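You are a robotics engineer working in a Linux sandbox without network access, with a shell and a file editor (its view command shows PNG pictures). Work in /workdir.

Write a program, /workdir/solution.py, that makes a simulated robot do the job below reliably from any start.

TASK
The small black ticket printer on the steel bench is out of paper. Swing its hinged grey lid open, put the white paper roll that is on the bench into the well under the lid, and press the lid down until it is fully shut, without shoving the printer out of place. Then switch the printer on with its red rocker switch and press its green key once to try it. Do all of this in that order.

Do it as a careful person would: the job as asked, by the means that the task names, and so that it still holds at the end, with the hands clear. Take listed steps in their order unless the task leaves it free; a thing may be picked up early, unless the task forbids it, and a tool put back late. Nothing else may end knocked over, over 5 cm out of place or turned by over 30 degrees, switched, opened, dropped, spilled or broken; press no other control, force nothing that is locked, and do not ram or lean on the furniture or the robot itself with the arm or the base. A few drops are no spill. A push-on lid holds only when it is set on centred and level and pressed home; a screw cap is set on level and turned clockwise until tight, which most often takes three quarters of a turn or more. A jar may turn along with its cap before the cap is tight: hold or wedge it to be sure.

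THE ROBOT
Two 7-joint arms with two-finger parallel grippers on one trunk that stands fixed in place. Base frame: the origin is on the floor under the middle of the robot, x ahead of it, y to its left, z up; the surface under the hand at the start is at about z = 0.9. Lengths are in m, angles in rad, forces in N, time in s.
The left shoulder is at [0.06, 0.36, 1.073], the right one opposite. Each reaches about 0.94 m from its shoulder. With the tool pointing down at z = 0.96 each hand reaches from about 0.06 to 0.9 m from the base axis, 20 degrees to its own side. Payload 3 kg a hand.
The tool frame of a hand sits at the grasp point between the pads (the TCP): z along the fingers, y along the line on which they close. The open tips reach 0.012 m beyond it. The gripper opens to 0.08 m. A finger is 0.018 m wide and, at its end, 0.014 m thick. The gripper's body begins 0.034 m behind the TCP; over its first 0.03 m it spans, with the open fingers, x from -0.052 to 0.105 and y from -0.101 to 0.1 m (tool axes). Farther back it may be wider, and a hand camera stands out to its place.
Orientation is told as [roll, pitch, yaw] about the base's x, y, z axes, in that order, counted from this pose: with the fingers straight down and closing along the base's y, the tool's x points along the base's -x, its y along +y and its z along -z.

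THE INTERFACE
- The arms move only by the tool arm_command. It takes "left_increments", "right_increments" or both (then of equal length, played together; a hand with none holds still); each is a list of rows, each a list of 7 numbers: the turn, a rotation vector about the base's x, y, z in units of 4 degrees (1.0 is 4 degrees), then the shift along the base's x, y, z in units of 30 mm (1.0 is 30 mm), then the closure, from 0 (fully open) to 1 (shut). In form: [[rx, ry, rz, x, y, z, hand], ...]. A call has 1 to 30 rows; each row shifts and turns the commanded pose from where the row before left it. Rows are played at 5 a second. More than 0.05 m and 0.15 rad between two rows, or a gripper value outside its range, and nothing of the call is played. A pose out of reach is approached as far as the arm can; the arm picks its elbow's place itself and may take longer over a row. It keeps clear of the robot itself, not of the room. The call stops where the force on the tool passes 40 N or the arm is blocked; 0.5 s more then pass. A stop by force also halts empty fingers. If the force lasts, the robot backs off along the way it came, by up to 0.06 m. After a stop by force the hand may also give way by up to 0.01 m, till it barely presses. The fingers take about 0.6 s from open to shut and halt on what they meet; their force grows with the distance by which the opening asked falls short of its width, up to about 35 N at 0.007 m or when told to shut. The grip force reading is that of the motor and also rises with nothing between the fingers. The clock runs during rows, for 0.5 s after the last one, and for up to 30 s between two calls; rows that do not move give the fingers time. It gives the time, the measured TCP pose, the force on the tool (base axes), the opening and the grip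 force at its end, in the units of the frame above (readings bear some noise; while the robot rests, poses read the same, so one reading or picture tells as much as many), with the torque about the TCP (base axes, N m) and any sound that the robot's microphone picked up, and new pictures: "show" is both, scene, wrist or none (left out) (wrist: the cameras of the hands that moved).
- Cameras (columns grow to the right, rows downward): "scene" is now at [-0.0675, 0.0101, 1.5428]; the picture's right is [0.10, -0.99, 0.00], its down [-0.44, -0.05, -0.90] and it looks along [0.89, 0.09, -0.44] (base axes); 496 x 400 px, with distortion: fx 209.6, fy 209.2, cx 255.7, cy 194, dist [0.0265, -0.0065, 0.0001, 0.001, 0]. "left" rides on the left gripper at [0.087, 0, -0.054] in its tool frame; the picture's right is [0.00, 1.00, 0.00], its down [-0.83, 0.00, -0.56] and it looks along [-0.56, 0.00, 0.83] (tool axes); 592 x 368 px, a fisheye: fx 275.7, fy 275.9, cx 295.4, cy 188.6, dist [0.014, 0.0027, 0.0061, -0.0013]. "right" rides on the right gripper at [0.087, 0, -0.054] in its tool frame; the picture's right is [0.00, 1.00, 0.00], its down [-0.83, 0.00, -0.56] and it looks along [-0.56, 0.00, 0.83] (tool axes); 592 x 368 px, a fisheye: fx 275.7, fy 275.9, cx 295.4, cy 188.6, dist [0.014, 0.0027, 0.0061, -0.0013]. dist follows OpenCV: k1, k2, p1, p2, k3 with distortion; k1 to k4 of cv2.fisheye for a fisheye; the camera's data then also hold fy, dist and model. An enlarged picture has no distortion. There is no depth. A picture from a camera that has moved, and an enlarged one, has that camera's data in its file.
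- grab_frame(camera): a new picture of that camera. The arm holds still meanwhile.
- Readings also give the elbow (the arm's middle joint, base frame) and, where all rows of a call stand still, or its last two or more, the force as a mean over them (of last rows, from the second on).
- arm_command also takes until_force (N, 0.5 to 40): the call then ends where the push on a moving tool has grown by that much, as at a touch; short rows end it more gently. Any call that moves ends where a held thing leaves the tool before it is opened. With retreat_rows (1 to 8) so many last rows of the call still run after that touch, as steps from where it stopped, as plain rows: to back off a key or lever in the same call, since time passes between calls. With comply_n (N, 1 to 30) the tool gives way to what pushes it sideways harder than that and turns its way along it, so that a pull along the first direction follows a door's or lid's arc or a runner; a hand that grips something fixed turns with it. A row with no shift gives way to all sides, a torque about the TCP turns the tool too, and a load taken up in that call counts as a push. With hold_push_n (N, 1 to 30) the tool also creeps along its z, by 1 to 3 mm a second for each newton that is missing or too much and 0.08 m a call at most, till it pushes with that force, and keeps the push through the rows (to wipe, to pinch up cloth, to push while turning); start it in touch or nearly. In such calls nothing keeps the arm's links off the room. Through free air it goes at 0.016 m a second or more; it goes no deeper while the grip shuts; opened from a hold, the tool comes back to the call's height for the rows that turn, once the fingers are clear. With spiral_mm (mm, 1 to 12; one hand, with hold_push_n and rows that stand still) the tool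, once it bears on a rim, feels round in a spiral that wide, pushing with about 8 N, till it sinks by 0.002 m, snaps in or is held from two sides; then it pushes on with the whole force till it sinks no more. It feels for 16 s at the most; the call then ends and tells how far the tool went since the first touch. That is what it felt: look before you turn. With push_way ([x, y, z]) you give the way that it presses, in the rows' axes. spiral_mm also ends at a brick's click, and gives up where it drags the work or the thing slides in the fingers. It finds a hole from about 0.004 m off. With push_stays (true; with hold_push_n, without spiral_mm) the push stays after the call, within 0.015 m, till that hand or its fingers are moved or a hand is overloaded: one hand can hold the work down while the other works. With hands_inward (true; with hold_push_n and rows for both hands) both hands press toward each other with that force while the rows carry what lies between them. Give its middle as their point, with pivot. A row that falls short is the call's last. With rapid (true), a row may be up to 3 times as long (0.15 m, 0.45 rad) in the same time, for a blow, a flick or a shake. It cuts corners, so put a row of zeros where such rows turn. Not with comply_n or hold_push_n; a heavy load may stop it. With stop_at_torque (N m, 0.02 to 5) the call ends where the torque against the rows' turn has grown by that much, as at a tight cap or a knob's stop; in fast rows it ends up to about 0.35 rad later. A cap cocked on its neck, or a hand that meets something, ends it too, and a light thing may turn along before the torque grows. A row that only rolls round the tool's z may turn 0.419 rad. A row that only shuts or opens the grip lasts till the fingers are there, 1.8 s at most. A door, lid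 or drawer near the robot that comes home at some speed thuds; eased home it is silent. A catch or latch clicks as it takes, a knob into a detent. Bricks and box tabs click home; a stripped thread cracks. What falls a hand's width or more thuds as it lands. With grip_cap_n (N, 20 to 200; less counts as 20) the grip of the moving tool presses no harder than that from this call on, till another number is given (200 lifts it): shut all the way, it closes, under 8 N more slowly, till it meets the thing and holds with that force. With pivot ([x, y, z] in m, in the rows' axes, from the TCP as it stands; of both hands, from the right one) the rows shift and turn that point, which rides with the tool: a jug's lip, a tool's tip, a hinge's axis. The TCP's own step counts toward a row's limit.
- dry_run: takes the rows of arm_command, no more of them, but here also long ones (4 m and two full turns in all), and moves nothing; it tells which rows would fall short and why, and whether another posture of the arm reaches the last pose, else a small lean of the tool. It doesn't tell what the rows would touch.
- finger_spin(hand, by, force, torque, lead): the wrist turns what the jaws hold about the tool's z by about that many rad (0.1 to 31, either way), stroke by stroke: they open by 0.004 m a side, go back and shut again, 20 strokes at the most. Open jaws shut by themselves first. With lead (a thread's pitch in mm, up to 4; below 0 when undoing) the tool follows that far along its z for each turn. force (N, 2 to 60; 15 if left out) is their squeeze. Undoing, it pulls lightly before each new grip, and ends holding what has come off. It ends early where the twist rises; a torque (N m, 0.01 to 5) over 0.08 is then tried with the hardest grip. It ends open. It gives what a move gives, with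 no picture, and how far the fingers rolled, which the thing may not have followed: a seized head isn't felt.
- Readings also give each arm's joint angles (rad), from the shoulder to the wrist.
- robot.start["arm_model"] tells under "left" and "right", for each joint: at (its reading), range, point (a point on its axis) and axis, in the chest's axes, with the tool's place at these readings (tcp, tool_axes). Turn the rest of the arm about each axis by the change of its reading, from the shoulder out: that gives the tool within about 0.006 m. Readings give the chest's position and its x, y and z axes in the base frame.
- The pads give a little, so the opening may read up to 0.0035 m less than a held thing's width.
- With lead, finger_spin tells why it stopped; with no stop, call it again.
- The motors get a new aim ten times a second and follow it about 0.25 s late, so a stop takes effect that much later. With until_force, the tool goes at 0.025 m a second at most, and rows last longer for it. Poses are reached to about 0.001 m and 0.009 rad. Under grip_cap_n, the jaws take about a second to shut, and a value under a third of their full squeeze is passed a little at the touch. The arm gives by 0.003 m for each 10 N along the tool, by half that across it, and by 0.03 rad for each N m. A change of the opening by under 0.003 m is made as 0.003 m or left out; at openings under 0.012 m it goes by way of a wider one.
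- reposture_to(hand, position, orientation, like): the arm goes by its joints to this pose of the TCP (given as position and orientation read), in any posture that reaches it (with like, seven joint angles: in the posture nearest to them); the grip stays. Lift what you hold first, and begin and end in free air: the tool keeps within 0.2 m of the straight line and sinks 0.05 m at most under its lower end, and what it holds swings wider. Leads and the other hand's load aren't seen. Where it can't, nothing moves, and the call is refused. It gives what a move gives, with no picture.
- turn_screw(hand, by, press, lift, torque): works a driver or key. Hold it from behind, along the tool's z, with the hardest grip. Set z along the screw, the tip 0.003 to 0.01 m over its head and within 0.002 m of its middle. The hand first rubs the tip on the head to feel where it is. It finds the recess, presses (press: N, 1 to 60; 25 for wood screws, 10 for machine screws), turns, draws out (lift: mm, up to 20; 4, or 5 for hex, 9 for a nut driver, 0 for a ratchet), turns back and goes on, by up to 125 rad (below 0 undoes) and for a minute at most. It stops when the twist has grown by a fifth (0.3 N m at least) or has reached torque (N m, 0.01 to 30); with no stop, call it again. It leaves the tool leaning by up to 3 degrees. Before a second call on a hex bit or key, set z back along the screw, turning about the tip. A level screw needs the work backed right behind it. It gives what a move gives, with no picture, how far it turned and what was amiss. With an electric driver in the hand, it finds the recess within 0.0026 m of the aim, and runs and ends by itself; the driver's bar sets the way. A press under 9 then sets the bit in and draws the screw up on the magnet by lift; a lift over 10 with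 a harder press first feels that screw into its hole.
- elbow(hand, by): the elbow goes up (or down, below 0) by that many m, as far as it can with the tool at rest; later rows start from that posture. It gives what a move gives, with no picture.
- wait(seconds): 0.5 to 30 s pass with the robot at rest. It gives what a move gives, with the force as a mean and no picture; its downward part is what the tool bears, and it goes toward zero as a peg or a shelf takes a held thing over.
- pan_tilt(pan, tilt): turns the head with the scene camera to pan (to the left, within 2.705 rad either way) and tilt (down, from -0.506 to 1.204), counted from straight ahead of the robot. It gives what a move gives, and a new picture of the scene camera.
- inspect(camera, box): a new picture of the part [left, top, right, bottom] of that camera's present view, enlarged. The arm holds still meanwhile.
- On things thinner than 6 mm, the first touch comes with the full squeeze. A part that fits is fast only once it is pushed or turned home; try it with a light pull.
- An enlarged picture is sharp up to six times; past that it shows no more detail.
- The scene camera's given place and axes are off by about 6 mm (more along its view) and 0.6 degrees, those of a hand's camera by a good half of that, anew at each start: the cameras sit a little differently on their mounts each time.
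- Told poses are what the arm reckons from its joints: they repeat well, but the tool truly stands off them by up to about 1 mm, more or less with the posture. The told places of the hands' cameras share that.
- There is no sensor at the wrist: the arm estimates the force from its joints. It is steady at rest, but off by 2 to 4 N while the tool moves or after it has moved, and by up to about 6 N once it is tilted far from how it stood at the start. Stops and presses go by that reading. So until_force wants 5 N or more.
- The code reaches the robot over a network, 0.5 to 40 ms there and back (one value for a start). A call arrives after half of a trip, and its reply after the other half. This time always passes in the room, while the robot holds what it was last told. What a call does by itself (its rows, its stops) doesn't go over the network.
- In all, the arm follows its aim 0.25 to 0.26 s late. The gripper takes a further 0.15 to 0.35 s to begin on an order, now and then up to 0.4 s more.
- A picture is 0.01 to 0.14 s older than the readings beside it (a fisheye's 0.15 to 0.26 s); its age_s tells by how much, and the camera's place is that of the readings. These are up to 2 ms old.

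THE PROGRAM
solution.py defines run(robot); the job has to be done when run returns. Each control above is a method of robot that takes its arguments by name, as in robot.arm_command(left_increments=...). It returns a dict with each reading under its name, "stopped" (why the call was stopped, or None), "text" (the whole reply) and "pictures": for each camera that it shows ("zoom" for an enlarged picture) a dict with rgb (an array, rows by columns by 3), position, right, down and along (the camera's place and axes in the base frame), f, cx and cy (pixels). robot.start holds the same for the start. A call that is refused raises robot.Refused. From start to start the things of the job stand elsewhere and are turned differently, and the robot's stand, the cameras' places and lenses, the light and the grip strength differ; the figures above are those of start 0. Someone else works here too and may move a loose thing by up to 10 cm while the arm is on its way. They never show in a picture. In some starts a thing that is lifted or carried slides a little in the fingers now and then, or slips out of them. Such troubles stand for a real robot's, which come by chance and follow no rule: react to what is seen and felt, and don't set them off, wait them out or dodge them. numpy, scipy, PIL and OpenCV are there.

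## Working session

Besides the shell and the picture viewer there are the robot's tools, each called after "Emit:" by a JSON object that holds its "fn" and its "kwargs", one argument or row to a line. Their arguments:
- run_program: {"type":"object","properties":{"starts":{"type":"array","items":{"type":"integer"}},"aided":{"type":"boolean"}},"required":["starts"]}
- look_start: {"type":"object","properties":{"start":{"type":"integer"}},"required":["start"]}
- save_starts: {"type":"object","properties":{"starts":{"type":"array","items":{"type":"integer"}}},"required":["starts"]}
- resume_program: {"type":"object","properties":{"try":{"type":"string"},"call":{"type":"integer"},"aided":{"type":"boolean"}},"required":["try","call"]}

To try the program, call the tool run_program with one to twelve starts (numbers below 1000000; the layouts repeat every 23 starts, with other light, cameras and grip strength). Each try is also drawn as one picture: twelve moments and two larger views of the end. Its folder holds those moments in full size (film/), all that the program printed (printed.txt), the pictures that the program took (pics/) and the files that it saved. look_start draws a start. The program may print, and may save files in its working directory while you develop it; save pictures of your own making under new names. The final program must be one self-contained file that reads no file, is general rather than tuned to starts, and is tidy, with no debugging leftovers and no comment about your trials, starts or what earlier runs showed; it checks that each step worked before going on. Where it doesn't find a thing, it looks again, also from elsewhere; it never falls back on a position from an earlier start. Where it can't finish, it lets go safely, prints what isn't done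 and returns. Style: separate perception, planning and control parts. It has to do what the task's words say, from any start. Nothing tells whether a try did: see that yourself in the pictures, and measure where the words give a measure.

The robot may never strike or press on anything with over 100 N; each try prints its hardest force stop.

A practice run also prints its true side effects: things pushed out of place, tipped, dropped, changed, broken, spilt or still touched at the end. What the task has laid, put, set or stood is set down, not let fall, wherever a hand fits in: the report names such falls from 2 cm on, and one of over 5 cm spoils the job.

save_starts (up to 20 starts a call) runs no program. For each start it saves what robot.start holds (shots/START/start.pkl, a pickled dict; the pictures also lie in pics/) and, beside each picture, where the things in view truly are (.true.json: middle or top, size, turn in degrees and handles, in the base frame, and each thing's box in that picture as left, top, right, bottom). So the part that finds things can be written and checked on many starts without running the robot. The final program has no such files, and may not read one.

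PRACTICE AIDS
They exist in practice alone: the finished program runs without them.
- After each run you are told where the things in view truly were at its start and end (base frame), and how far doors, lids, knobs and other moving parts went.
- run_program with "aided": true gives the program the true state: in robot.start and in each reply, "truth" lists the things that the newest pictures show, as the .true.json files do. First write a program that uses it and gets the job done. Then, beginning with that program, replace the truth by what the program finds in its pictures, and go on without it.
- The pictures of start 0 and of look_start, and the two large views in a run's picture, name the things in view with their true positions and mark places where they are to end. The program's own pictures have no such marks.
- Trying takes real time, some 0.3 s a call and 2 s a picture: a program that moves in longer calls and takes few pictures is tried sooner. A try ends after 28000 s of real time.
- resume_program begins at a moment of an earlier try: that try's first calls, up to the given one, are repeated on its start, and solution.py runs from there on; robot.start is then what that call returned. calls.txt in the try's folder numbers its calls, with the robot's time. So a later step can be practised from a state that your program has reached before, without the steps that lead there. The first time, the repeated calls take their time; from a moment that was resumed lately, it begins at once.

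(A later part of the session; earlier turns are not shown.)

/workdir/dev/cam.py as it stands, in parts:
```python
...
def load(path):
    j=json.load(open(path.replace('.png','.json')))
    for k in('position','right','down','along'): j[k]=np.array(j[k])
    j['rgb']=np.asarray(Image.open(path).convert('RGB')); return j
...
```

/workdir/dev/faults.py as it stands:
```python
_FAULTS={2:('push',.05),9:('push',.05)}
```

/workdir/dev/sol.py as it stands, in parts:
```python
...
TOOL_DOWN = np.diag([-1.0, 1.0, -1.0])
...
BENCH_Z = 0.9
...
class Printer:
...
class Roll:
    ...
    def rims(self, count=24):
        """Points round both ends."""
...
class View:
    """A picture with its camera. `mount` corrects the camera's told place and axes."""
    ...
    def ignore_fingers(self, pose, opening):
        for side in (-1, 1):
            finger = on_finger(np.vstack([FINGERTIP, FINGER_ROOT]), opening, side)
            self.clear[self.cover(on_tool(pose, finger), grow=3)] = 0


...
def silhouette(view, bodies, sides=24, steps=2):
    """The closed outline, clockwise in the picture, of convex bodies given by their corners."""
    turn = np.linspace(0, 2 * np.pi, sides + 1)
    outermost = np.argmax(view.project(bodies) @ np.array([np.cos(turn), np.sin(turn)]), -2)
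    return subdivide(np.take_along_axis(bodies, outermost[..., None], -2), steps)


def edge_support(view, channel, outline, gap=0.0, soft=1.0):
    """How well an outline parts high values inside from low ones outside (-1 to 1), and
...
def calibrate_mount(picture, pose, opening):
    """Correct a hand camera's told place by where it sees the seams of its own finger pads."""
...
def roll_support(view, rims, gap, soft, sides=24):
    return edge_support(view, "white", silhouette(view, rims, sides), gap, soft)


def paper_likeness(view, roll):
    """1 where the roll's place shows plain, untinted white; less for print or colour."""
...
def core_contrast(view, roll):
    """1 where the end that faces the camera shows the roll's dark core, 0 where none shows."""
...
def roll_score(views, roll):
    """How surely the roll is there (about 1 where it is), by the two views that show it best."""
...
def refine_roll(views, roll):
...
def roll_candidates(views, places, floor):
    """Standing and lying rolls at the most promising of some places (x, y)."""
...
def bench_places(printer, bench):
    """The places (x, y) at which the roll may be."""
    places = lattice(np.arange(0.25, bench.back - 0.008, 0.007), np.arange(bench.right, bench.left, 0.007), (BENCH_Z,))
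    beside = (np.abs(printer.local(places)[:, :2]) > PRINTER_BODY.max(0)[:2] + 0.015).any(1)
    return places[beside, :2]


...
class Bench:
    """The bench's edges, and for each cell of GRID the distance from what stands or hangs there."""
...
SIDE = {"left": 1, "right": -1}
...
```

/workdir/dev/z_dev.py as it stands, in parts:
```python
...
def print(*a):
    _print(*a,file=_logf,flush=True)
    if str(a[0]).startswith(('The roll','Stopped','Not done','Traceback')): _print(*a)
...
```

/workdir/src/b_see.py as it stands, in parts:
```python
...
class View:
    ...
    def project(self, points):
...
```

Emit:
{"fn": "run_program", "kwargs": {
  "starts": [26664,36888,27516,33480,39444,29220,30924,37740,20700,21552,22404,23256],
  "aided": false
}}

```text
start 26664: the program ran to its end; ended at 167 s after 120 calls; force stops 0; side effects: none; picture: runs/024_start26664/film.png
truly, at the start (base frame, m): printer lid middle [0.78, -0.11, 0.979], turned to -0.0 degrees (shut 0.0, open 100.0); ticket paper roll middle [0.954, 0.064, 0.93], turned 21.0 degrees; printer power switch middle [0.684, -0.075, 0.975], turned to 8.0 degrees (shut 8.0, open -8.0); green print key middle [0.684, -0.14, 0.974], slid to -0.0 (shut 0.0, open 0.004); measuring jug middle [0.57, 0.285, 0.972], turned -110.0 degrees; ticket printer middle [0.747, -0.11, 0.937], turned -90.0 degrees
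truly, at the end (base frame, m): printer lid middle [0.781, -0.111, 0.979], turned to -0.0 degrees (shut 0.0, open 100.0); ticket paper roll middle [0.786, -0.112, 0.938], turned 0.0 degrees; printer power switch middle [0.685, -0.076, 0.975], turned to -8.0 degrees (shut 8.0, open -8.0); green print key middle [0.685, -0.141, 0.974], slid to -0.0 (shut 0.0, open 0.004); measuring jug middle [0.57, 0.285, 0.972], turned -110.0 degrees; pine disinfectant bottle middle [0.695, 0.439, 0.934], turned 74.0 degrees
truly, parts that move: printer lid turns from 0 (shut) to 100 (open) degrees: -0 at the start, -0 to 97.2 on the way, -0 at the end; printer power switch turns from 8 (shut) to -8 (open) degrees: 8 at the start, -8 to 8 on the way, -8 at the end; green print key slides from 0 (shut) to 4 (open) mm: -0 at the start, -0 to 4 on the way, -0 at the end; price checker switch turns from 8 (shut) to -8 (open) degrees: -8 at the start, -8 to -8 on the way, -8 at the end
The roll is loaded, the lid is shut, the printer is on, and it has printed a ticket.

start 36888: the program ran to its end; ended at 174 s after 120 calls; force stops 0; side effects: none; picture: runs/024_start36888/film.png
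truly, at the start (base frame, m): printer lid middle [0.83, -0.16, 0.979], turned to -0.0 degrees (shut 0.0, open 100.0); ticket paper roll middle [0.969, 0.126, 0.93], turned -107.0 degrees; printer power switch middle [0.734, -0.125, 0.975], turned to 8.0 degrees (shut 8.0, open -8.0); green print key middle [0.734, -0.19, 0.974], slid to -0.0 (shut 0.0, open 0.004); measuring jug middle [0.62, 0.235, 0.972], turned -110.0 degrees; ticket printer middle [0.797, -0.16, 0.937], turned -90.0 degrees
truly, at the end (base frame, m): printer lid middle [0.831, -0.161, 0.979], turned to -0.0 degrees (shut 0.0, open 100.0); ticket paper roll middle [0.832, -0.163, 0.937], turned 0.0 degrees; printer power switch middle [0.735, -0.126, 0.975], turned to -8.0 degrees (shut 8.0, open -8.0); green print key middle [0.735, -0.191, 0.974], slid to -0.0 (shut 0.0, open 0.004); measuring jug middle [0.62, 0.235, 0.972], turned -110.0 degrees; microfibre cloth middle [0.392, 0.513, 0.903], its own corners [[0.281, 0.628, 0.903], [0.276, 0.41, 0.904], [0.496, 0.403, 0.903], [0.501, 0.621, 0.904]], 100% lying open
truly, parts that move: printer lid turns from 0 (shut) to 100 (open) degrees: -0 at the start, -0 to 96.9 on the way, -0 at the end; printer power switch turns from 8 (shut) to -8 (open) degrees: 8 at the start, -8 to 8 on the way, -8 at the end; green print key slides from 0 (shut) to 4 (open) mm: -0 at the start, -0 to 4 on the way, -0 at the end; price checker switch turns from 8 (shut) to -8 (open) degrees: -8 at the start, -8 to -8 on the way, -8 at the end
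The roll is loaded, the lid is shut, the printer is on, and it has printed a ticket.

start 27516: the program ran to its end; ended at 154 s after 108 calls; force stops 0; side effects: none; picture: runs/024_start27516/film.png
truly, at the start (base frame, m): printer lid middle [0.78, -0.16, 0.979], turned to -0.0 degrees (shut 0.0, open 100.0); ticket paper roll middle [0.845, -0.048, 0.93], turned 53.0 degrees; printer roll well top [0.785, -0.16, 0.911], turned -90.0 degrees; printer power switch middle [0.684, -0.125, 0.975], turned to 8.0 degrees (shut 8.0, open -8.0); green print key middle [0.684, -0.19, 0.974], slid to -0.0 (shut 0.0, open 0.004); measuring jug middle [0.57, 0.235, 0.972], turned -110.0 degrees
truly, at the end (base frame, m): printer lid middle [0.782, -0.161, 0.979], turned to -0.0 degrees (shut 0.0, open 100.0); ticket paper roll middle [0.787, -0.163, 0.938], turned 179.0 degrees; printer power switch middle [0.686, -0.126, 0.975], turned to -8.0 degrees (shut 8.0, open -8.0); green print key middle [0.685, -0.191, 0.974], slid to -0.0 (shut 0.0, open 0.004); measuring jug middle [0.57, 0.235, 0.972], turned -110.0 degrees; pine disinfectant bottle middle [0.695, 0.39, 0.934], turned 74.0 degrees; microfibre cloth middle [0.342, 0.513, 0.903], its own corners [[0.231, 0.628, 0.903], [0.226, 0.41, 0.904], [0.446, 0.403, 0.903], [0.451, 0.621, 0.904]], 100% lying open; pine disinfectant bottle middle [0.709, 0.461, 0.934], turned -106.0 degrees
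truly, parts that move: printer lid turns from 0 (shut) to 100 (open) degrees: -0 at the start, -0 to 97.8 on the way, -0 at the end; printer power switch turns from 8 (shut) to -8 (open) degrees: 8 at the start, -8 to 8 on the way, -8 at the end; green print key slides from 0 (shut) to 4 (open) mm: -0 at the start, -0 to 4 on the way, -0 at the end; price checker switch turns from 8 (shut) to -8 (open) degrees: -8 at the start, -8 to -8 on the way, -8 at the end
The roll is loaded, the lid is shut, the printer is on, and it has printed a ticket.

start 33480: the program ran to its end; ended at 153 s after 108 calls; force stops 0; side effects: none; picture: runs/024_start33480/film.png
truly, at the start (base frame, m): printer lid middle [0.78, -0.11, 0.979], turned to -0.0 degrees (shut 0.0, open 100.0); ticket paper roll middle [0.915, 0.042, 0.93], turned 126.0 degrees; printer power switch middle [0.684, -0.075, 0.975], turned to 8.0 degrees (shut 8.0, open -8.0); green print key middle [0.684, -0.14, 0.974], slid to -0.0 (shut 0.0, open 0.004); measuring jug middle [0.57, 0.285, 0.972], turned -110.0 degrees
truly, at the end (base frame, m): printer lid middle [0.781, -0.11, 0.979], turned to -0.0 degrees (shut 0.0, open 100.0); ticket paper roll middle [0.784, -0.111, 0.938], turned 180.0 degrees; printer power switch middle [0.685, -0.075, 0.975], turned to -8.0 degrees (shut 8.0, open -8.0); green print key middle [0.685, -0.14, 0.974], slid to -0.0 (shut 0.0, open 0.004); measuring jug middle [0.57, 0.285, 0.972], turned -110.0 degrees; pine disinfectant bottle middle [0.695, 0.44, 0.934], turned 74.0 degrees
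truly, parts that move: printer lid turns from 0 (shut) to 100 (open) degrees: -0 at the start, -0 to 97.7 on the way, -0 at the end; printer power switch turns from 8 (shut) to -8 (open) degrees: 8 at the start, -8 to 8 on the way, -8 at the end; green print key slides from 0 (shut) to 4 (open) mm: -0 at the start, -0 to 4 on the way, -0 at the end; price checker switch turns from 8 (shut) to -8 (open) degrees: -8 at the start, -8 to -8 on the way, -8 at the end
The roll is loaded, the lid is shut, the printer is on, and it has printed a ticket.

start 39444: the program ran to its end; ended at 151 s after 108 calls; force stops 0; side effects: none; picture: runs/024_start39444/film.png
truly, at the start (base frame, m): printer lid middle [0.78, -0.11, 0.979], turned to -0.0 degrees (shut 0.0, open 100.0); ticket paper roll middle [0.926, 0.078, 0.93], turned -50.0 degrees; printer power switch middle [0.684, -0.075, 0.975], turned to 8.0 degrees (shut 8.0, open -8.0); green print key middle [0.684, -0.14, 0.974], slid to -0.0 (shut 0.0, open 0.004); measuring jug middle [0.57, 0.285, 0.972], turned -110.0 degrees; price checker switch middle [0.947, 0.255, 1.12], turned to -8.0 degrees (shut 8.0, open -8.0)
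truly, at the end (base frame, m): printer lid middle [0.781, -0.111, 0.979], turned to -0.0 degrees (shut 0.0, open 100.0); ticket paper roll middle [0.784, -0.112, 0.938], turned -1.0 degrees; printer power switch middle [0.686, -0.076, 0.975], turned to -8.0 degrees (shut 8.0, open -8.0); green print key middle [0.685, -0.141, 0.974], slid to -0.0 (shut 0.0, open 0.004); measuring jug middle [0.57, 0.285, 0.972], turned -110.0 degrees; pine disinfectant bottle middle [0.695, 0.44, 0.934], turned 74.0 degrees
truly, parts that move: printer lid turns from 0 (shut) to 100 (open) degrees: -0 at the start, -0 to 97.8 on the way, -0 at the end; printer power switch turns from 8 (shut) to -8 (open) degrees: 8 at the start, -8 to 8 on the way, -8 at the end; green print key slides from 0 (shut) to 4 (open) mm: -0 at the start, -0 to 4 on the way, -0 at the end; price checker switch turns from 8 (shut) to -8 (open) degrees: -8 at the start, -8 to -8 on the way, -8 at the end
The roll is loaded, the lid is shut, the printer is on, and it has printed a ticket.

start 29220: the program ran to its end; ended at 151 s after 106 calls; force stops 0; side effects: none; picture: runs/024_start29220/film.png
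truly, at the start (base frame, m): printer lid middle [0.78, -0.16, 0.979], turned to -0.0 degrees (shut 0.0, open 100.0); ticket paper roll middle [0.54, -0.067, 0.93], turned -44.0 degrees; printer power switch middle [0.684, -0.125, 0.975], turned to 8.0 degrees (shut 8.0, open -8.0); green print key middle [0.684, -0.19, 0.974], slid to -0.0 (shut 0.0, open 0.004); measuring jug middle [0.57, 0.235, 0.972], turned -110.0 degrees; ticket printer middle [0.747, -0.16, 0.937], turned -90.0 degrees; price checker switch middle [0.947, 0.205, 1.12], turned to -8.0 degrees (shut 8.0, open -8.0)
truly, at the end (base frame, m): printer lid middle [0.782, -0.162, 0.979], turned to -0.0 degrees (shut 0.0, open 100.0); ticket paper roll middle [0.784, -0.162, 0.938], turned 179.0 degrees; printer power switch middle [0.686, -0.125, 0.975], turned to -8.0 degrees (shut 8.0, open -8.0); green print key middle [0.685, -0.19, 0.974], slid to -0.0 (shut 0.0, open 0.004); measuring jug middle [0.57, 0.235, 0.972], turned -110.0 degrees; pine disinfectant bottle middle [0.695, 0.39, 0.934], turned 74.0 degrees; microfibre cloth middle [0.342, 0.513, 0.903], its own corners [[0.231, 0.628, 0.903], [0.226, 0.41, 0.904], [0.446, 0.403, 0.903], [0.451, 0.621, 0.904]], 100% lying open; pine disinfectant bottle middle [0.709, 0.461, 0.934], turned -106.0 degrees
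truly, parts that move: printer lid turns from 0 (shut) to 100 (open) degrees: -0 at the start, -0 to 97.7 on the way, -0 at the end; printer power switch turns from 8 (shut) to -8 (open) degrees: 8 at the start, -8 to 8 on the way, -8 at the end; green print key slides from 0 (shut) to 4 (open) mm: -0 at the start, -0 to 4 on the way, -0 at the end; price checker switch turns from 8 (shut) to -8 (open) degrees: -8 at the start, -8 to -8 on the way, -8 at the end
The roll is loaded, the lid is shut, the printer is on, and it has printed a ticket.

start 30924: the program ran to its end; ended at 152 s after 108 calls; force stops 0; side effects: none; picture: runs/024_start30924/film.png
truly, at the start (base frame, m): printer lid middle [0.78, -0.11, 0.979], turned to -0.0 degrees (shut 0.0, open 100.0); ticket paper roll middle [0.828, 0.21, 0.93], turned -26.0 degrees; printer power switch middle [0.684, -0.075, 0.975], turned to 8.0 degrees (shut 8.0, open -8.0); green print key middle [0.684, -0.14, 0.974], slid to -0.0 (shut 0.0, open 0.004); measuring jug middle [0.57, 0.285, 0.972], turned -110.0 degrees; ticket printer middle [0.747, -0.11, 0.937], turned -90.0 degrees
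truly, at the end (base frame, m): printer lid middle [0.782, -0.112, 0.979], turned to -0.0 degrees (shut 0.0, open 100.0); ticket paper roll middle [0.792, -0.114, 0.938], turned -1.0 degrees; printer power switch middle [0.687, -0.076, 0.975], turned to -8.0 degrees (shut 8.0, open -8.0); green print key middle [0.686, -0.141, 0.974], slid to -0.0 (shut 0.0, open 0.004); measuring jug middle [0.57, 0.285, 0.972], turned -110.0 degrees; pine disinfectant bottle middle [0.695, 0.439, 0.934], turned 74.0 degrees
truly, parts that move: printer lid turns from 0 (shut) to 100 (open) degrees: -0 at the start, -0 to 97.9 on the way, -0 at the end; printer power switch turns from 8 (shut) to -8 (open) degrees: 8 at the start, -8 to 8 on the way, -8 at the end; green print key slides from 0 (shut) to 4 (open) mm: -0 at the start, -0 to 4 on the way, -0 at the end; price checker switch turns from 8 (shut) to -8 (open) degrees: -8 at the start, -8 to -8 on the way, -8 at the end
The roll is loaded, the lid is shut, the printer is on, and it has printed a ticket.

start 37740: the program ran to its end; ended at 152 s after 106 calls; force stops 0; side effects: none; picture: runs/024_start37740/film.png
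truly, at the start (base frame, m): printer lid middle [0.78, -0.16, 0.979], turned to -0.0 degrees (shut 0.0, open 100.0); ticket paper roll middle [0.536, 0.066, 0.93], turned -123.0 degrees; printer power switch middle [0.684, -0.125, 0.975], turned to 8.0 degrees (shut 8.0, open -8.0); green print key middle [0.684, -0.19, 0.974], slid to -0.0 (shut 0.0, open 0.004); measuring jug middle [0.57, 0.235, 0.972], turned -110.0 degrees; ticket printer middle [0.747, -0.16, 0.937], turned -90.0 degrees; price checker switch middle [0.947, 0.205, 1.12], turned to -8.0 degrees (shut 8.0, open -8.0); pine disinfectant bottle middle [0.695, 0.389, 0.934], turned 74.0 degrees
truly, at the end (base frame, m): printer lid middle [0.781, -0.161, 0.979], turned to -0.0 degrees (shut 0.0, open 100.0); ticket paper roll middle [0.79, -0.162, 0.938], turned -1.0 degrees; printer power switch middle [0.686, -0.125, 0.975], turned to -8.0 degrees (shut 8.0, open -8.0); green print key middle [0.685, -0.19, 0.974], slid to -0.0 (shut 0.0, open 0.004); measuring jug middle [0.57, 0.235, 0.972], turned -110.0 degrees; pine disinfectant bottle middle [0.695, 0.389, 0.934], turned 74.0 degrees; microfibre cloth middle [0.342, 0.513, 0.903], its own corners [[0.232, 0.627, 0.903], [0.226, 0.41, 0.904], [0.446, 0.403, 0.903], [0.451, 0.621, 0.904]], 100% lying open; pine disinfectant bottle middle [0.709, 0.461, 0.934], turned -106.0 degrees
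truly, parts that move: printer lid turns from 0 (shut) to 100 (open) degrees: -0 at the start, -0 to 97.9 on the way, -0 at the end; printer power switch turns from 8 (shut) to -8 (open) degrees: 8 at the start, -8 to 8 on the way, -8 at the end; green print key slides from 0 (shut) to 4 (open) mm: -0 at the start, -0 to 4 on the way, -0 at the end; price checker switch turns from 8 (shut) to -8 (open) degrees: -8 at the start, -8 to -8 on the way, -8 at the end
The roll is loaded, the lid is shut, the printer is on, and it has printed a ticket.

start 20700: the program ran to its end; ended at 149 s after 106 calls; force stops 0; side effects: none; picture: runs/024_start20700/film.png
truly, at the start (base frame, m): printer lid middle [0.78, -0.16, 0.979], turned to -0.0 degrees (shut 0.0, open 100.0); ticket paper roll middle [0.538, 0.011, 0.93], turned -85.0 degrees; printer power switch middle [0.684, -0.125, 0.975], turned to 8.0 degrees (shut 8.0, open -8.0); green print key middle [0.684, -0.19, 0.974], slid to -0.0 (shut 0.0, open 0.004); measuring jug middle [0.57, 0.235, 0.972], turned -110.0 degrees; ticket printer middle [0.747, -0.16, 0.937], turned -90.0 degrees; price checker switch middle [0.947, 0.205, 1.12], turned to -8.0 degrees (shut 8.0, open -8.0); pine disinfectant bottle middle [0.695, 0.39, 0.934], turned 74.0 degrees
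truly, at the end (base frame, m): printer lid middle [0.782, -0.161, 0.979], turned to -0.0 degrees (shut 0.0, open 100.0); ticket paper roll middle [0.787, -0.159, 0.938], turned 179.0 degrees; printer power switch middle [0.686, -0.125, 0.975], turned to -8.0 degrees (shut 8.0, open -8.0); green print key middle [0.685, -0.19, 0.974], slid to -0.0 (shut 0.0, open 0.004); measuring jug middle [0.57, 0.235, 0.972], turned -110.0 degrees; pine disinfectant bottle middle [0.695, 0.39, 0.934], turned 74.0 degrees; microfibre cloth middle [0.342, 0.513, 0.903], its own corners [[0.231, 0.628, 0.903], [0.226, 0.41, 0.904], [0.446, 0.403, 0.903], [0.451, 0.621, 0.904]], 100% lying open; pine disinfectant bottle middle [0.709, 0.461, 0.934], turned -106.0 degrees
truly, parts that move: printer lid turns from 0 (shut) to 100 (open) degrees: -0 at the start, -0 to 97 on the way, -0 at the end; printer power switch turns from 8 (shut) to -8 (open) degrees: 8 at the start, -8 to 8 on the way, -8 at the end; green print key slides from 0 (shut) to 4 (open) mm: -0 at the start, -0 to 4 on the way, -0 at the end; price checker switch turns from 8 (shut) to -8 (open) degrees: -8 at the start, -8 to -8 on the way, -8 at the end
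The roll is loaded, the lid is shut, the printer is on, and it has printed a ticket.

start 21552: the program ran to its end; ended at 152 s after 108 calls; force stops 0; side effects: none; picture: runs/024_start21552/film.png
truly, at the start (base frame, m): printer lid middle [0.78, -0.11, 0.979], turned to -0.0 degrees (shut 0.0, open 100.0); ticket paper roll middle [0.858, 0.03, 0.93], turned -127.0 degrees; printer power switch middle [0.684, -0.075, 0.975], turned to 8.0 degrees (shut 8.0, open -8.0); green print key middle [0.684, -0.14, 0.974], slid to -0.0 (shut 0.0, open 0.004); measuring jug middle [0.57, 0.285, 0.972], turned -110.0 degrees
truly, at the end (base frame, m): printer lid middle [0.781, -0.11, 0.979], turned to -0.0 degrees (shut 0.0, open 100.0); ticket paper roll middle [0.786, -0.11, 0.938], turned 0.0 degrees; printer power switch middle [0.685, -0.075, 0.975], turned to -8.0 degrees (shut 8.0, open -8.0); green print key middle [0.685, -0.14, 0.974], slid to -0.0 (shut 0.0, open 0.004); measuring jug middle [0.57, 0.285, 0.972], turned -110.0 degrees; pine disinfectant bottle middle [0.695, 0.439, 0.934], turned 74.0 degrees
truly, parts that move: printer lid turns from 0 (shut) to 100 (open) degrees: -0 at the start, -0 to 97.6 on the way, -0 at the end; printer power switch turns from 8 (shut) to -8 (open) degrees: 8 at the start, -8 to 8 on the way, -8 at the end; green print key slides from 0 (shut) to 4 (open) mm: -0 at the start, -0 to 4 on the way, -0 at the end; price checker switch turns from 8 (shut) to -8 (open) degrees: -8 at the start, -8 to -8 on the way, -8 at the end
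The roll is loaded, the lid is shut, the printer is on, and it has printed a ticket.

start 22404: the program ran to its end; ended at 161 s after 124 calls; force stops 0; side effects: none; picture: runs/024_start22404/film.png
truly, at the start (base frame, m): printer lid middle [0.78, -0.11, 0.979], turned to -0.0 degrees (shut 0.0, open 100.0); ticket paper roll middle [0.654, 0.125, 0.93], turned -17.0 degrees; printer power switch middle [0.684, -0.075, 0.975], turned to 8.0 degrees (shut 8.0, open -8.0); green print key middle [0.684, -0.14, 0.974], slid to -0.0 (shut 0.0, open 0.004); measuring jug middle [0.57, 0.285, 0.972], turned -110.0 degrees; ticket printer middle [0.747, -0.11, 0.937], turned -90.0 degrees; ticket printer plug middle [0.969, -0.26, 1.06], turned -90.0 degrees
truly, at the end (base frame, m): printer lid middle [0.782, -0.11, 0.979], turned to -0.0 degrees (shut 0.0, open 100.0); ticket paper roll middle [0.783, -0.11, 0.938], turned -180.0 degrees; printer power switch middle [0.686, -0.075, 0.975], turned to -8.0 degrees (shut 8.0, open -8.0); green print key middle [0.685, -0.14, 0.974], slid to -0.0 (shut 0.0, open 0.004); measuring jug middle [0.57, 0.285, 0.972], turned -110.0 degrees; pine disinfectant bottle middle [0.695, 0.44, 0.934], turned 74.0 degrees
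truly, parts that move: printer lid turns from 0 (shut) to 100 (open) degrees: -0 at the start, -0 to 96.5 on the way, -0 at the end; printer power switch turns from 8 (shut) to -8 (open) degrees: 8 at the start, -8 to 8 on the way, -8 at the end; green print key slides from 0 (shut) to 4 (open) mm: -0 at the start, -0 to 4 on the way, -0 at the end; price checker switch turns from 8 (shut) to -8 (open) degrees: -8 at the start, -8 to -8 on the way, -8 at the end
The roll is loaded, the lid is shut, the printer is on, and it has printed a ticket.

start 23256: the program ran to its end; ended at 147 s after 106 calls; force stops 0; side effects: none; picture: runs/024_start23256/film.png
truly, at the start (base frame, m): printer lid middle [0.78, -0.16, 0.979], turned to -0.0 degrees (shut 0.0, open 100.0); ticket paper roll middle [0.768, 0.011, 0.93], turned 27.0 degrees; printer power switch middle [0.684, -0.125, 0.975], turned to 8.0 degrees (shut 8.0, open -8.0); green print key middle [0.684, -0.19, 0.974], slid to -0.0 (shut 0.0, open 0.004); measuring jug middle [0.57, 0.235, 0.972], turned -110.0 degrees; pine disinfectant bottle middle [0.695, 0.39, 0.934], turned 74.0 degrees; price checker switch middle [0.947, 0.205, 1.12], turned to -8.0 degrees (shut 8.0, open -8.0); cream cap middle [0.778, 0.366, 0.934], turned 74.0 degrees
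truly, at the end (base frame, m): printer lid middle [0.782, -0.161, 0.979], turned to -0.0 degrees (shut 0.0, open 100.0); ticket paper roll middle [0.791, -0.164, 0.938], turned -1.0 degrees; printer power switch middle [0.686, -0.126, 0.975], turned to -8.0 degrees (shut 8.0, open -8.0); green print key middle [0.686, -0.191, 0.974], slid to -0.0 (shut 0.0, open 0.004); measuring jug middle [0.57, 0.235, 0.972], turned -110.0 degrees; pine disinfectant bottle middle [0.695, 0.39, 0.934], turned 74.0 degrees; microfibre cloth middle [0.342, 0.513, 0.903], its own corners [[0.231, 0.628, 0.903], [0.226, 0.41, 0.904], [0.446, 0.403, 0.903], [0.451, 0.621, 0.904]], 100% lying open; pine disinfectant bottle middle [0.709, 0.461, 0.934], turned -106.0 degrees
truly, parts that move: printer lid turns from 0 (shut) to 100 (open) degrees: -0 at the start, -0 to 98.2 on the way, -0 at the end; printer power switch turns from 8 (shut) to -8 (open) degrees: 8 at the start, -8 to 8 on the way, -8 at the end; green print key slides from 0 (shut) to 4 (open) mm: -0 at the start, -0 to 4 on the way, -0 at the end; price checker switch turns from 8 (shut) to -8 (open) degrees: -8 at the start, -8 to -8 on the way, -8 at the end
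The roll is loaded, the lid is shut, the printer is on, and it has printed a ticket.
```

View /workdir/runs/024_start36888/film.png

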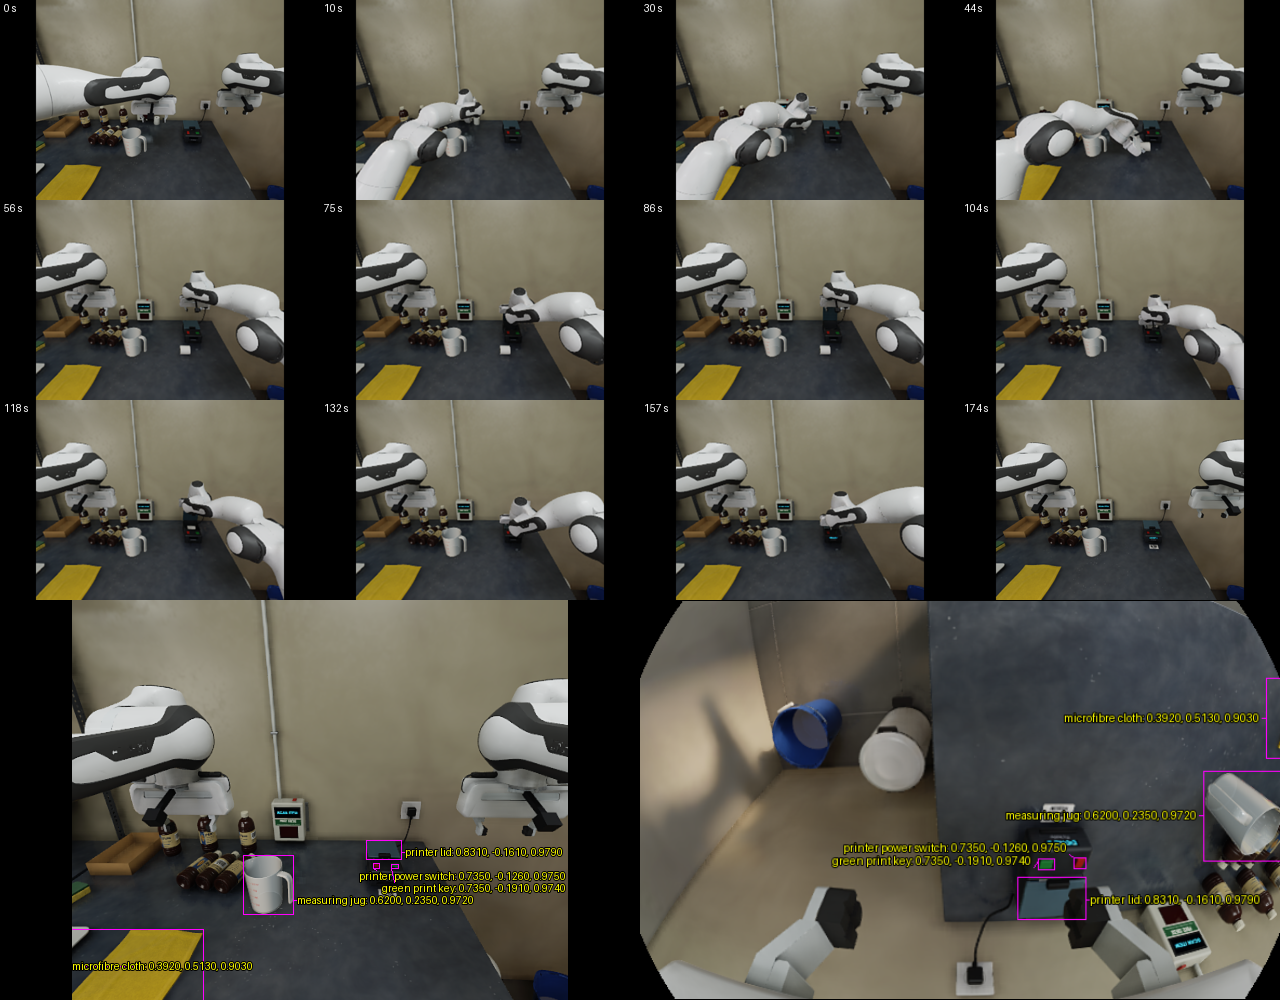

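```bash
cd /workdir && ls runs/024_start36888 && tail -22 runs/024_start36888/calls.txt | cut -c1-230; echo; echo ---- 22404; cut -c1-170 runs/024_start22404/calls.txt | sed -n 1,60p
```

```text
calls.txt
film
film.png
pics
printed.txt
solution.py
99 145.8 s dry_run
100 148.7 s arm_command
101 151.0 s arm_command
102 152.9 s arm_command
103 154.0 s arm_command
104 154.2 s dry_run
105 155.7 s arm_command
106 157.2 s wait
107 157.2 s grab_frame
108 157.4 s dry_run
109 158.7 s arm_command
110 160.2 s arm_command
111 163.2 s arm_command
112 164.5 s arm_command
113 164.7 s dry_run
114 166.1 s arm_command
115 167.6 s wait
116 167.7 s grab_frame
117 169.4 s arm_command
118 171.1 s arm_command
119 171.3 s dry_run
120 173.8 s arm_command

---- 22404
1 0.6 s dry_run
2 2.1 s arm_command
3 2.2 s grab_frame
4 2.2 s grab_frame
5 5.5 s dry_run
6 8.6 s arm_command
7 8.7 s grab_frame
8 9.2 s grab_frame
9 9.2 s grab_frame
10 9.3 s grab_frame
11 11.1 s dry_run
12 12.0 s arm_command
13 12.1 s grab_frame
14 12.6 s grab_frame
15 12.7 s grab_frame
16 12.7 s grab_frame
17 14.5 s dry_run
18 15.4 s arm_command
19 15.5 s grab_frame
20 16.0 s grab_frame
21 16.0 s grab_frame
22 16.1 s grab_frame
23 17.7 s dry_run
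24 18.7 s arm_command
25 18.7 s grab_frame
26 19.4 s dry_run
27 20.5 s arm_command
28 20.5 s grab_frame
29 23.3 s arm_command
30 24.9 s arm_command
31 26.3 s arm_command
32 26.6 s dry_run
33 32.7 s arm_command
34 34.8 s arm_command
35 35.9 s arm_command
36 37.6 s arm_command
37 37.7 s grab_frame
38 38.4 s dry_run
39 42.1 s arm_command
40 42.2 s grab_frame
41 43.2 s arm_command
42 43.4 s dry_run
43 44.8 s arm_command
44 46.9 s arm_command
45 48.5 s arm_command
46 52.5 s arm_command
47 56.4 s arm_command
48 57.5 s arm_command
49 58.9 s arm_command
50 59.1 s dry_run
51 60.5 s arm_command
52 62.2 s arm_command
53 67.3 s arm_command
54 68.7 s arm_command
55 70.2 s arm_command
56 70.4 s dry_run
57 72.7 s arm_command
58 72.8 s grab_frame
59 73.1 s dry_run
60 75.3 s arm_command
```

```bash
cd /workdir && ls runs/024_start22404/pics | head -60; ls dev; cat dev/build.sh
```

```text
000_left.json
000_left.png
000_right.json
000_right.png
000_scene.json
000_scene.png
003_left.json
003_left.png
004_scene.json
004_scene.png
008_right.json
008_right.png
009_scene.json
009_scene.png
010_left.json
010_left.png
011_right.json
011_right.png
014_right.json
014_right.png
015_scene.json
015_scene.png
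016_left.json
016_left.png
017_right.json
017_right.png
020_right.json
020_right.png
021_scene.json
021_scene.png
022_left.json
022_left.png
023_right.json
023_right.png
026_right.json
026_right.png
029_right.json
029_right.png
040_right.json
040_right.png
044_right.json
044_right.png
068_right.json
068_right.png
071_right.json
071_right.png
074_right.json
074_right.png
091_right.json
091_right.png
108_right.json
108_right.png
120_right.json
120_right.png
131_right.json
131_right.png
141_right.json
141_right.png
base.py
build.sh
cam.py
exp_drag.py
exp_old.py
faults.py
fing.py
fk.py
log.sh
looks.py
ov.py
pr.sh
rolllooks.pkl
s1.png
s2.png
scan.py
sheet.py
sol.py
sub.py
t.png
t_19.py
t_arm.py
t_break.py
t_coll.py
t_far.py
t_fk.py
t_front.py
t_grid.py
t_grid2.py
t_map.py
t_margin.py
t_margin2.py
t_mask.py
t_parts.py
t_plan.py
t_printer.py
t_roll.py
t_survey.py
t_wall.py
t_wall2.py
t_weak.py
t_well.py
tile.py
truth.py
w19.pkl
worlds.pkl
z_dev.py
z_fault.py
cd /workdir; cat src/[a-y]_*.py > dev/sol.py
if [ "$1" = dev ]; then cat dev/sol.py dev/z_dev.py > solution.py; fi
if [ "$1" = final ]; then cp dev/sol.py solution.py; fi
if [ "$1" = fault ]; then cat dev/sol.py dev/z_dev.py dev/faults.py dev/z_fault.py > solution.py; fi
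```

```bash
cd /workdir && python - <<'E'
import cv2, numpy as np
d='runs/024_start22404/pics/'
names=['008_right','009_scene','010_left','014_right','020_right','026_right']
ims=[]
for n in names:
    im=cv2.imread(d+n+'.png'); im=cv2.resize(im,(592,368)); cv2.putText(im,n,(5,20),0,0.6,(0,255,255),2); ims.append(im)
cv2.imwrite('dev/t.png',np.vstack([np.hstack(ims[0:2]),np.hstack(ims[2:4]),np.hstack(ims[4:6])]))
E
cat runs/024_start22404/pics/008_right.json; sed -n 1,60p dev/t_survey.py; sed -n 1,40p dev/cam.py
```

```text
{"position": [0.6175, -0.012, 1.0428], "right": [-0.9665, 0.2569, -0.0032], "down": [0.0627, 0.2478, 0.9668], "along": [0.2492, 0.9342, -0.2556], "f": 275.7, "cx": 295.4, "cy": 188.6, "fy": 275.9, "dist": [0.014, 0.0027, 0.0061, -0.0013], "model": "fisheye", "age_s": 0.22}from t_margin import *
def surv(run):
    R='/workdir/runs/'+run; L=looks(run); txt=open(R+'/log.txt').read()
    V=[]
    for h in('left','right'):
        pic=load(R+'/pics/000_%s.png'%h); V.append(pic)
    d=L[min(L)]; n=int(os.path.basename(d['png'])[:3]); sc=View(load(R+'/pics/%03d_scene.png'%(n+1)))
    views=[]
    for h,pic in zip(('left','right'),V):
        m=[x['mount'] for x in L.values() if x['png'].endswith(h+'.png')][0]; v=View(pic,m)
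        ax=np.array([pic['right'],pic['down'],pic['along']]); T=ax.T@np.array([[0,1,0],[-.83,0,-.56],[-.56,0,.83]]); T=Rotation.from_matrix(T).as_matrix()
        pose=np.r_[np.array(pic['position'])-T@[.087,0,-.054],Rotation.from_matrix(T@TOOL_DOWN).as_euler('xyz')]; v.ignore_fingers(pose,.08); views.append(v)
    views+=[d['view'],sc]
    m=re.search(r'find_printer Printer\((\S+) (\S+) yaw (\S+)',txt); P=Printer(float(m[1]),float(m[2]),float(m[3])*DEG)
    c=_ROLLS[int(run.split('start')[1])%23]; t0=time.time(); b=map_bench(views,P); t1=time.time()
    Rr=rated(views,bench_places(P,b)); far=max([(s,r) for s,r in Rr if np.hypot(r.x-c[0],r.y-c[1])>.06],key=lambda a:a[0])[1]
    return (run,b.right,*judge(Rr,Roll(*c)),far.x,far.y,t1-t0,time.time()-t1)
exec(open('z_fault.py').read().split('\n')[3])
if __name__=='__main__':
    out=Pool(2).map(surv,[r for r in sorted(os.listdir('/workdir/runs')) if r[:3] in('017','018','019')])
    for o in sorted(out,key=lambda o:o[2]-max(o[3:5]))[:8]+[o for o in out if o[1]<-.45]: print('%s right %.2f good %.2f near %.2f far %.2f at %.2f %.2f t %.1f %.1f'%o)
    print(np.percentile([o[2:5] for o in out],[0,50,100],axis=0).round(2).tolist())
import numpy as np, cv2, json, pickle
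from PIL import Image
def load(path):
    j=json.load(open(path.replace('.png','.json')))
    for k in('position','right','down','along'): j[k]=np.array(j[k])
    j['rgb']=np.asarray(Image.open(path).convert('RGB')); return j
def proj(c,P):
    P=np.asarray(P,float); d=P-c['position']
    x,y,z=d@c['right'],d@c['down'],d@c['along']
    m=c.get('model'); k=c.get('dist'); fy=c.get('fy',c['f'])
    if m=='fisheye':
        r=np.hypot(x,y); th=np.arctan2(r,z); t2=th*th
        s=th*(1+t2*(k[0]+t2*(k[1]+t2*(k[2]+t2*k[3]))))/np.maximum(r,1e-9); a,b=x*s,y*s
    else:
        z=np.maximum(z,1e-6); a,b=x/z,y/z
        if m=='radial':
            r2=a*a+b*b; s=1+r2*(k[0]+r2*(k[1]+r2*k[4]))
            a,b=a*s+2*k[2]*a*b+k[3]*(r2+2*a*a),b*s+k[2]*(r2+2*b*b)+2*k[3]*a*b
    return np.stack([c['cx']+c['f']*a,c['cy']+fy*b],-1)
def ortho(c,o,u,v,su,sv,res=.00025,grid=.01,gam=.7):
    o,u,v=map(lambda a:np.array(a,float),(o,u,v))
    nu,nv=int(su/res),int(sv/res)
    U,V=np.meshgrid((np.arange(nu)-nu//2)*res,(np.arange(nv)-nv//2)*res)
    uv=proj(c,o+U[...,None]*u+V[...,None]*v).astype('f4')
    im=cv2.remap(c['rgb'],uv[...,0],uv[...,1],cv2.INTER_CUBIC)
    im=(255*(im/255.)**gam).astype('uint8')
    if grid:
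        ov=im.copy(); st=int(round(grid/res))
        for i in range(nu//2%st,nu,st):
            cv2.line(ov,(i,0),(i,nv),(255,255,0),1); cv2.putText(im,'%d'%round((i-nu//2)*res*1000),(i+1,10),0,.3,(255,255,255),1)
        for i in range(nv//2%st,nv,st):
            cv2.line(ov,(0,i),(nu,i),(255,255,0),1); cv2.putText(im,'%d'%round((i-nv//2)*res*1000),(1,i-1),0,.3,(255,255,255),1)
        im=cv2.addWeighted(im,.8,ov,.2,0)
    return im
```

View /workdir/dev/t.png

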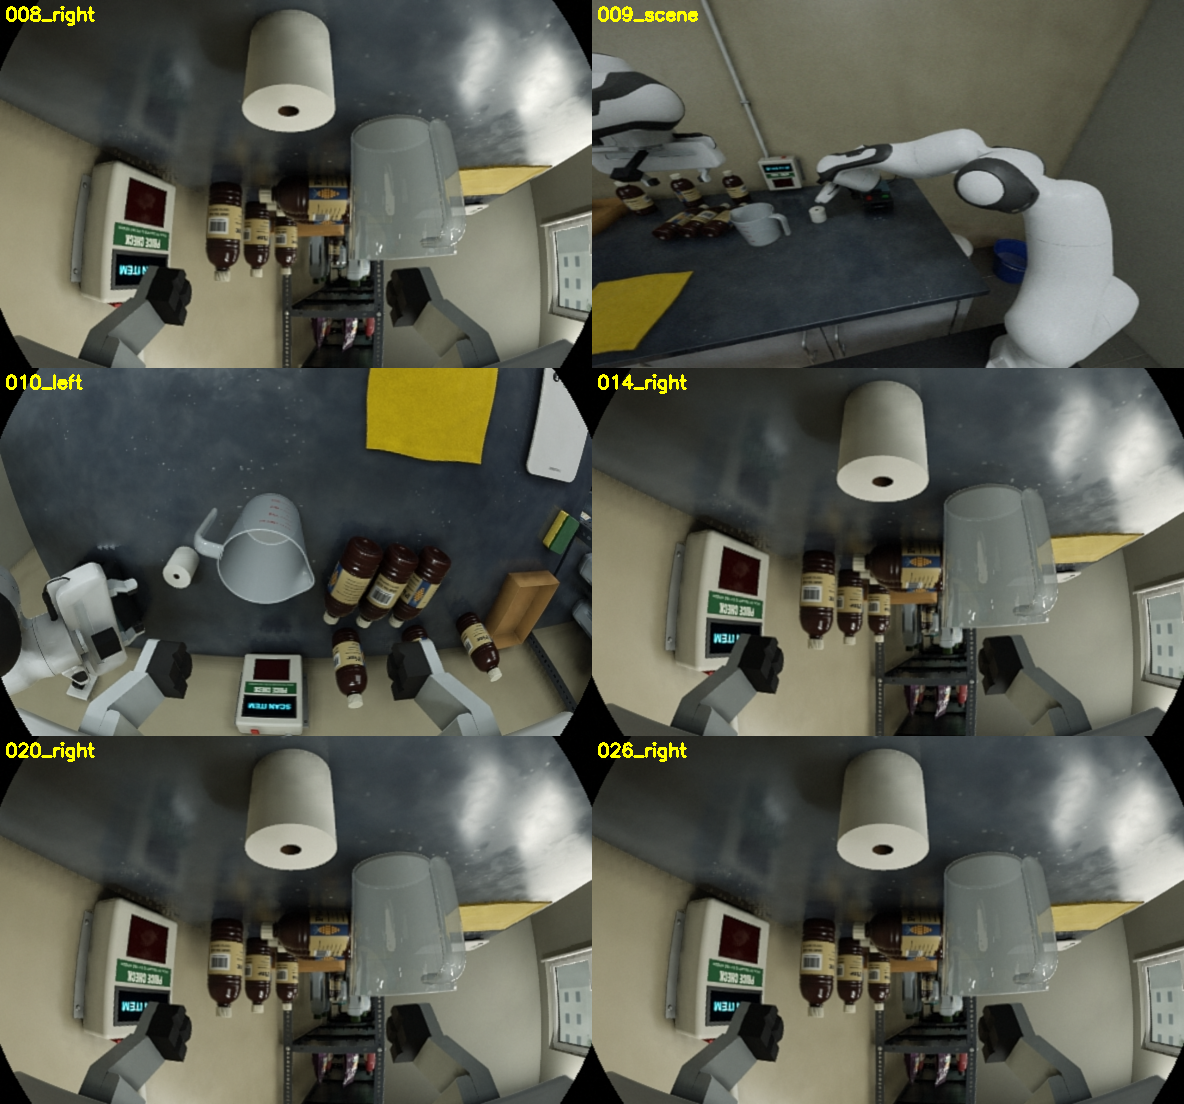

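```bash
cd /workdir/dev && cat t_margin.py looks.py; cat > t_glare.py <<'E'
from sol import *
from cam import load
import sys
def tool_pose(pic):
    ax=np.array([pic['right'],pic['down'],pic['along']]); T=ax.T@np.array([[0,1,0],[-.83,0,-.56],[-.56,0,.83]]); T=Rotation.from_matrix(T).as_matrix()
    return np.r_[np.array(pic['position'])-T@[.087,0,-.054],Rotation.from_matrix(T@TOOL_DOWN).as_euler('xyz')]
def mounts(d):
    out={}
    for h in SIDE:
        pic=load(d+'000_%s.png'%h); out[h]=calibrate_mount(pic,tool_pose(pic),.08)
    return out
def getview(d,n,M):
    pic=load(d+n+'.png'); h=n.split('_')[1]
    if h=='scene': return View(pic)
    v=View(pic,M[h]); v.ignore_fingers(tool_pose(pic),.08); return v
if __name__=='__main__':
    d='../runs/024_start22404/pics/'; M=mounts(d)
    for n in ['008_right','014_right','020_right','026_right','029_right']:
        v=getview(d,n,M); r=refine_roll([v],Roll(.654,.125))
        print(n,r,'support',np.round(roll_support(v,r.rims(),.002,1.5),2),'paper',paper_likeness(v,r),'core',core_contrast(v,r),'score',roll_score([v],r),'any',np.round(edge_support(v,'any',silhouette(v,r.rims()),.003),2))
E
python t_glare.py
```

```text
from looks import *
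import sol,time,re
from multiprocessing import Pool
cv2.setNumThreads(1)
def rated(views,places,likely=None):
    g=([likely] if likely else [])+list(roll_candidates(views,places,likely.floor if likely else BENCH_Z))
    rs=[refine_roll(views,x) for x in g]; return [(roll_score(views,r),r) for r in rs]
def judge(R,t):
    ok=lambda r:r.lying==t.lying and np.linalg.norm(r.centre-t.centre)<.012
    good=max([s for s,r in R if ok(r)],default=0); 
    near=max([s for s,r in R if not ok(r) and np.linalg.norm(r.centre-t.centre)<.06],default=0)
    far=max([s for s,r in R if np.linalg.norm(r.centre-t.centre)>=.06],default=0)
    return good,near,far
def close(d):
    v=View(load(d['png']),d['mount']); v.ignore_fingers(d['measured'],d['width'])
    t=true_roll(dict(truth=dict(roll=d['truth']))); t=replace(t,floor=BENCH_Z if t.floor<.905 else .911); P=Printer(**d['printer'])
    t0=time.time()
    if t.floor>BENCH_Z:
        res=[]; f=sol.find_roll
        sol.find_roll=lambda V,pl,likely,least:res.extend(rated(V,pl,likely)); find_roll_in_well(v,P); sol.find_roll=f
    else:
        pl=bench_places(P); res=rated([v],pl[np.linalg.norm(pl-t.centre[:2],axis=1)<.13])
    return (d['run'],d['n'],'well' if t.floor>BENCH_Z else 'ly' if t.lying else 'st',*judge(res,t),time.time()-t0)
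if __name__=='__main__':
    rows=[d for d in pickle.load(open('rolllooks.pkl','rb')) if d['kind']=='find_roll']
    out=Pool(2).map(close,rows)
    for o in sorted(out,key=lambda o:o[3]-max(o[4:6]))[:10]: print('%s %d %s good %.2f near %.2f far %.2f t %.1f'%o)
    for k in('st','ly','well'): print(k,np.percentile([o[3:] for o in out if o[2]==k],[0,50,100],axis=0).round(2).tolist())
import sys,glob,pickle,os; sys.path.insert(0,'/workdir/dev')
from sol import *; from cam import load; from ov import *
def looks(run):
    run='/workdir/runs/'+run
    pics=[p for p in sorted(glob.glob(run+'/pics/*.png')) if not os.path.basename(p).startswith('000') and p.endswith(('left.png','right.png'))]
    out={}
    for p,k in zip(pics,sorted(glob.glob(run+'/look_*.pkl'))):
        d=pickle.load(open(k,'rb')); v=View(load(p),d['mount']); v.ignore_fingers(d['measured'],d['width']); d['view']=v; d['png']=p
        out[int(k[-7:-4])]=d
    return out
def true_roll(d):
    c,yaw,tilt=d['truth']['roll']; ly=45<tilt<135
    return Roll(c[0],c[1],(yaw+90)*DEG,ly,round(c[2]-(.027 if ly else .03),3))
008_right Roll(x=np.float64(0.6550906285047531), y=np.float64(0.13209185898303985), heading=0.0, lying=False, floor=0.9) support [0.45 1.  ] paper 1.0 core 0.0 score 0.45140203827243136 any [0.84 1.  ]
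014_right Roll(x=np.float64(0.6550620331764221), y=np.float64(0.13345929861068725), heading=0.0, lying=False, floor=0.9) support [0.46 1.  ] paper 1.0 core 0.0 score 0.4617280262992822 any [0.81 1.  ]
020_right Roll(x=np.float64(0.6549543916583062), y=np.float64(0.1334449115395546), heading=0.0, lying=False, floor=0.9) support [0.46 1.  ] paper 1.0 core 0.0 score 0.4628602454896684 any [0.83 1.  ]
026_right Roll(x=np.float64(0.6548664256334306), y=np.float64(0.13335745751857758), heading=0.0, lying=False, floor=0.9) support [0.45 1.  ] paper 1.0 core 0.0 score 0.4545413147681111 any [0.81 1.  ]
029_right Roll(x=np.float64(0.6536641397476196), y=np.float64(0.12236524820327759), heading=0.0, lying=False, floor=0.9) support [0.73 1.  ] paper 1.0 core 1.0 score 0.9107427675720603 any [0.97 1.  ]
```

```bash
cd /workdir/dev && cat > t_g2.py <<'E'
from t_glare import *
d='../runs/024_start22404/pics/'; M=mounts(d)
P=Printer(.747,-.11,0.); B=Bench(.97,-.33,.69,None)
pl=bench_places(P,B); pl=pl[np.linalg.norm(pl-[.654,.125],axis=1)<.13]
ims=[]
for n in ['008_right','014_right','020_right','026_right','029_right']:
    v=getview(d,n,M); g=[Roll(.654,.125)]+list(roll_candidates([v],pl,BENCH_Z)); rs=[refine_roll([v],x) for x in g]
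    print(n); 
    for s,r in sorted([(roll_score([v],r),r) for r in rs],key=lambda a:-a[0])[:4]: print('   %.2f %.4f %.4f ly %d'%(s,r.x,r.y,r.lying))
    t=Roll(.654,.125); print('   true',roll_score([v],t),roll_support(v,t.rims(),.002,1.5))
    im=cv2.resize(load(d+n+'.png')['rgb'][:,:,::-1],None,fx=3,fy=3,interpolation=cv2.INTER_CUBIC)
    for r,c in((t,(0,255,0)),(rs[0],(0,0,255))):
        cv2.polylines(im,[((v.project(silhouette(v,r.rims()))+.5)*3).astype(np.int32)],True,c,1)
    ims.append(im[:660,600:1160])
cv2.imwrite('t.png',np.hstack([ims[0],ims[3],ims[4]]))
E
python t_g2.py
```

```text
008_right
   1.03 0.6540 0.1226 ly 0
   0.56 0.6596 0.1477 ly 1
   0.56 0.6634 0.1471 ly 1
   0.45 0.6551 0.1321 ly 0
   true 1.0605018686458871 (np.float64(0.8484014949167098), np.float64(1.0))
014_right
   0.57 0.6635 0.1485 ly 1
   0.57 0.6635 0.1484 ly 1
   0.57 0.5045 0.1397 ly 1
   0.46 0.6550 0.1334 ly 0
   true 1.0374589347360954 (np.float64(0.8299671477888763), np.float64(1.0))
020_right
   1.01 0.6538 0.1233 ly 0
   0.58 0.6632 0.1488 ly 1
   0.58 0.6632 0.1488 ly 1
   0.57 0.5045 0.1396 ly 1
   true 1.0363228726371103 (np.float64(0.8290582981096883), np.float64(1.0))
026_right
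   0.57 0.6632 0.1487 ly 1
   0.57 0.6632 0.1488 ly 1
   0.45 0.6549 0.1333 ly 0
   0.45 0.6549 0.1334 ly 0
   true 1.0411911758633572 (np.float64(0.8329529406906858), np.float64(1.0))
029_right
   0.91 0.6537 0.1224 ly 0
   0.91 0.6537 0.1224 ly 0
   0.54 0.6661 0.2317 ly 1
   0.54 0.6661 0.2317 ly 1
   true 0.854476323911515 (np.float64(0.683581059129212), np.float64(1.0))
```

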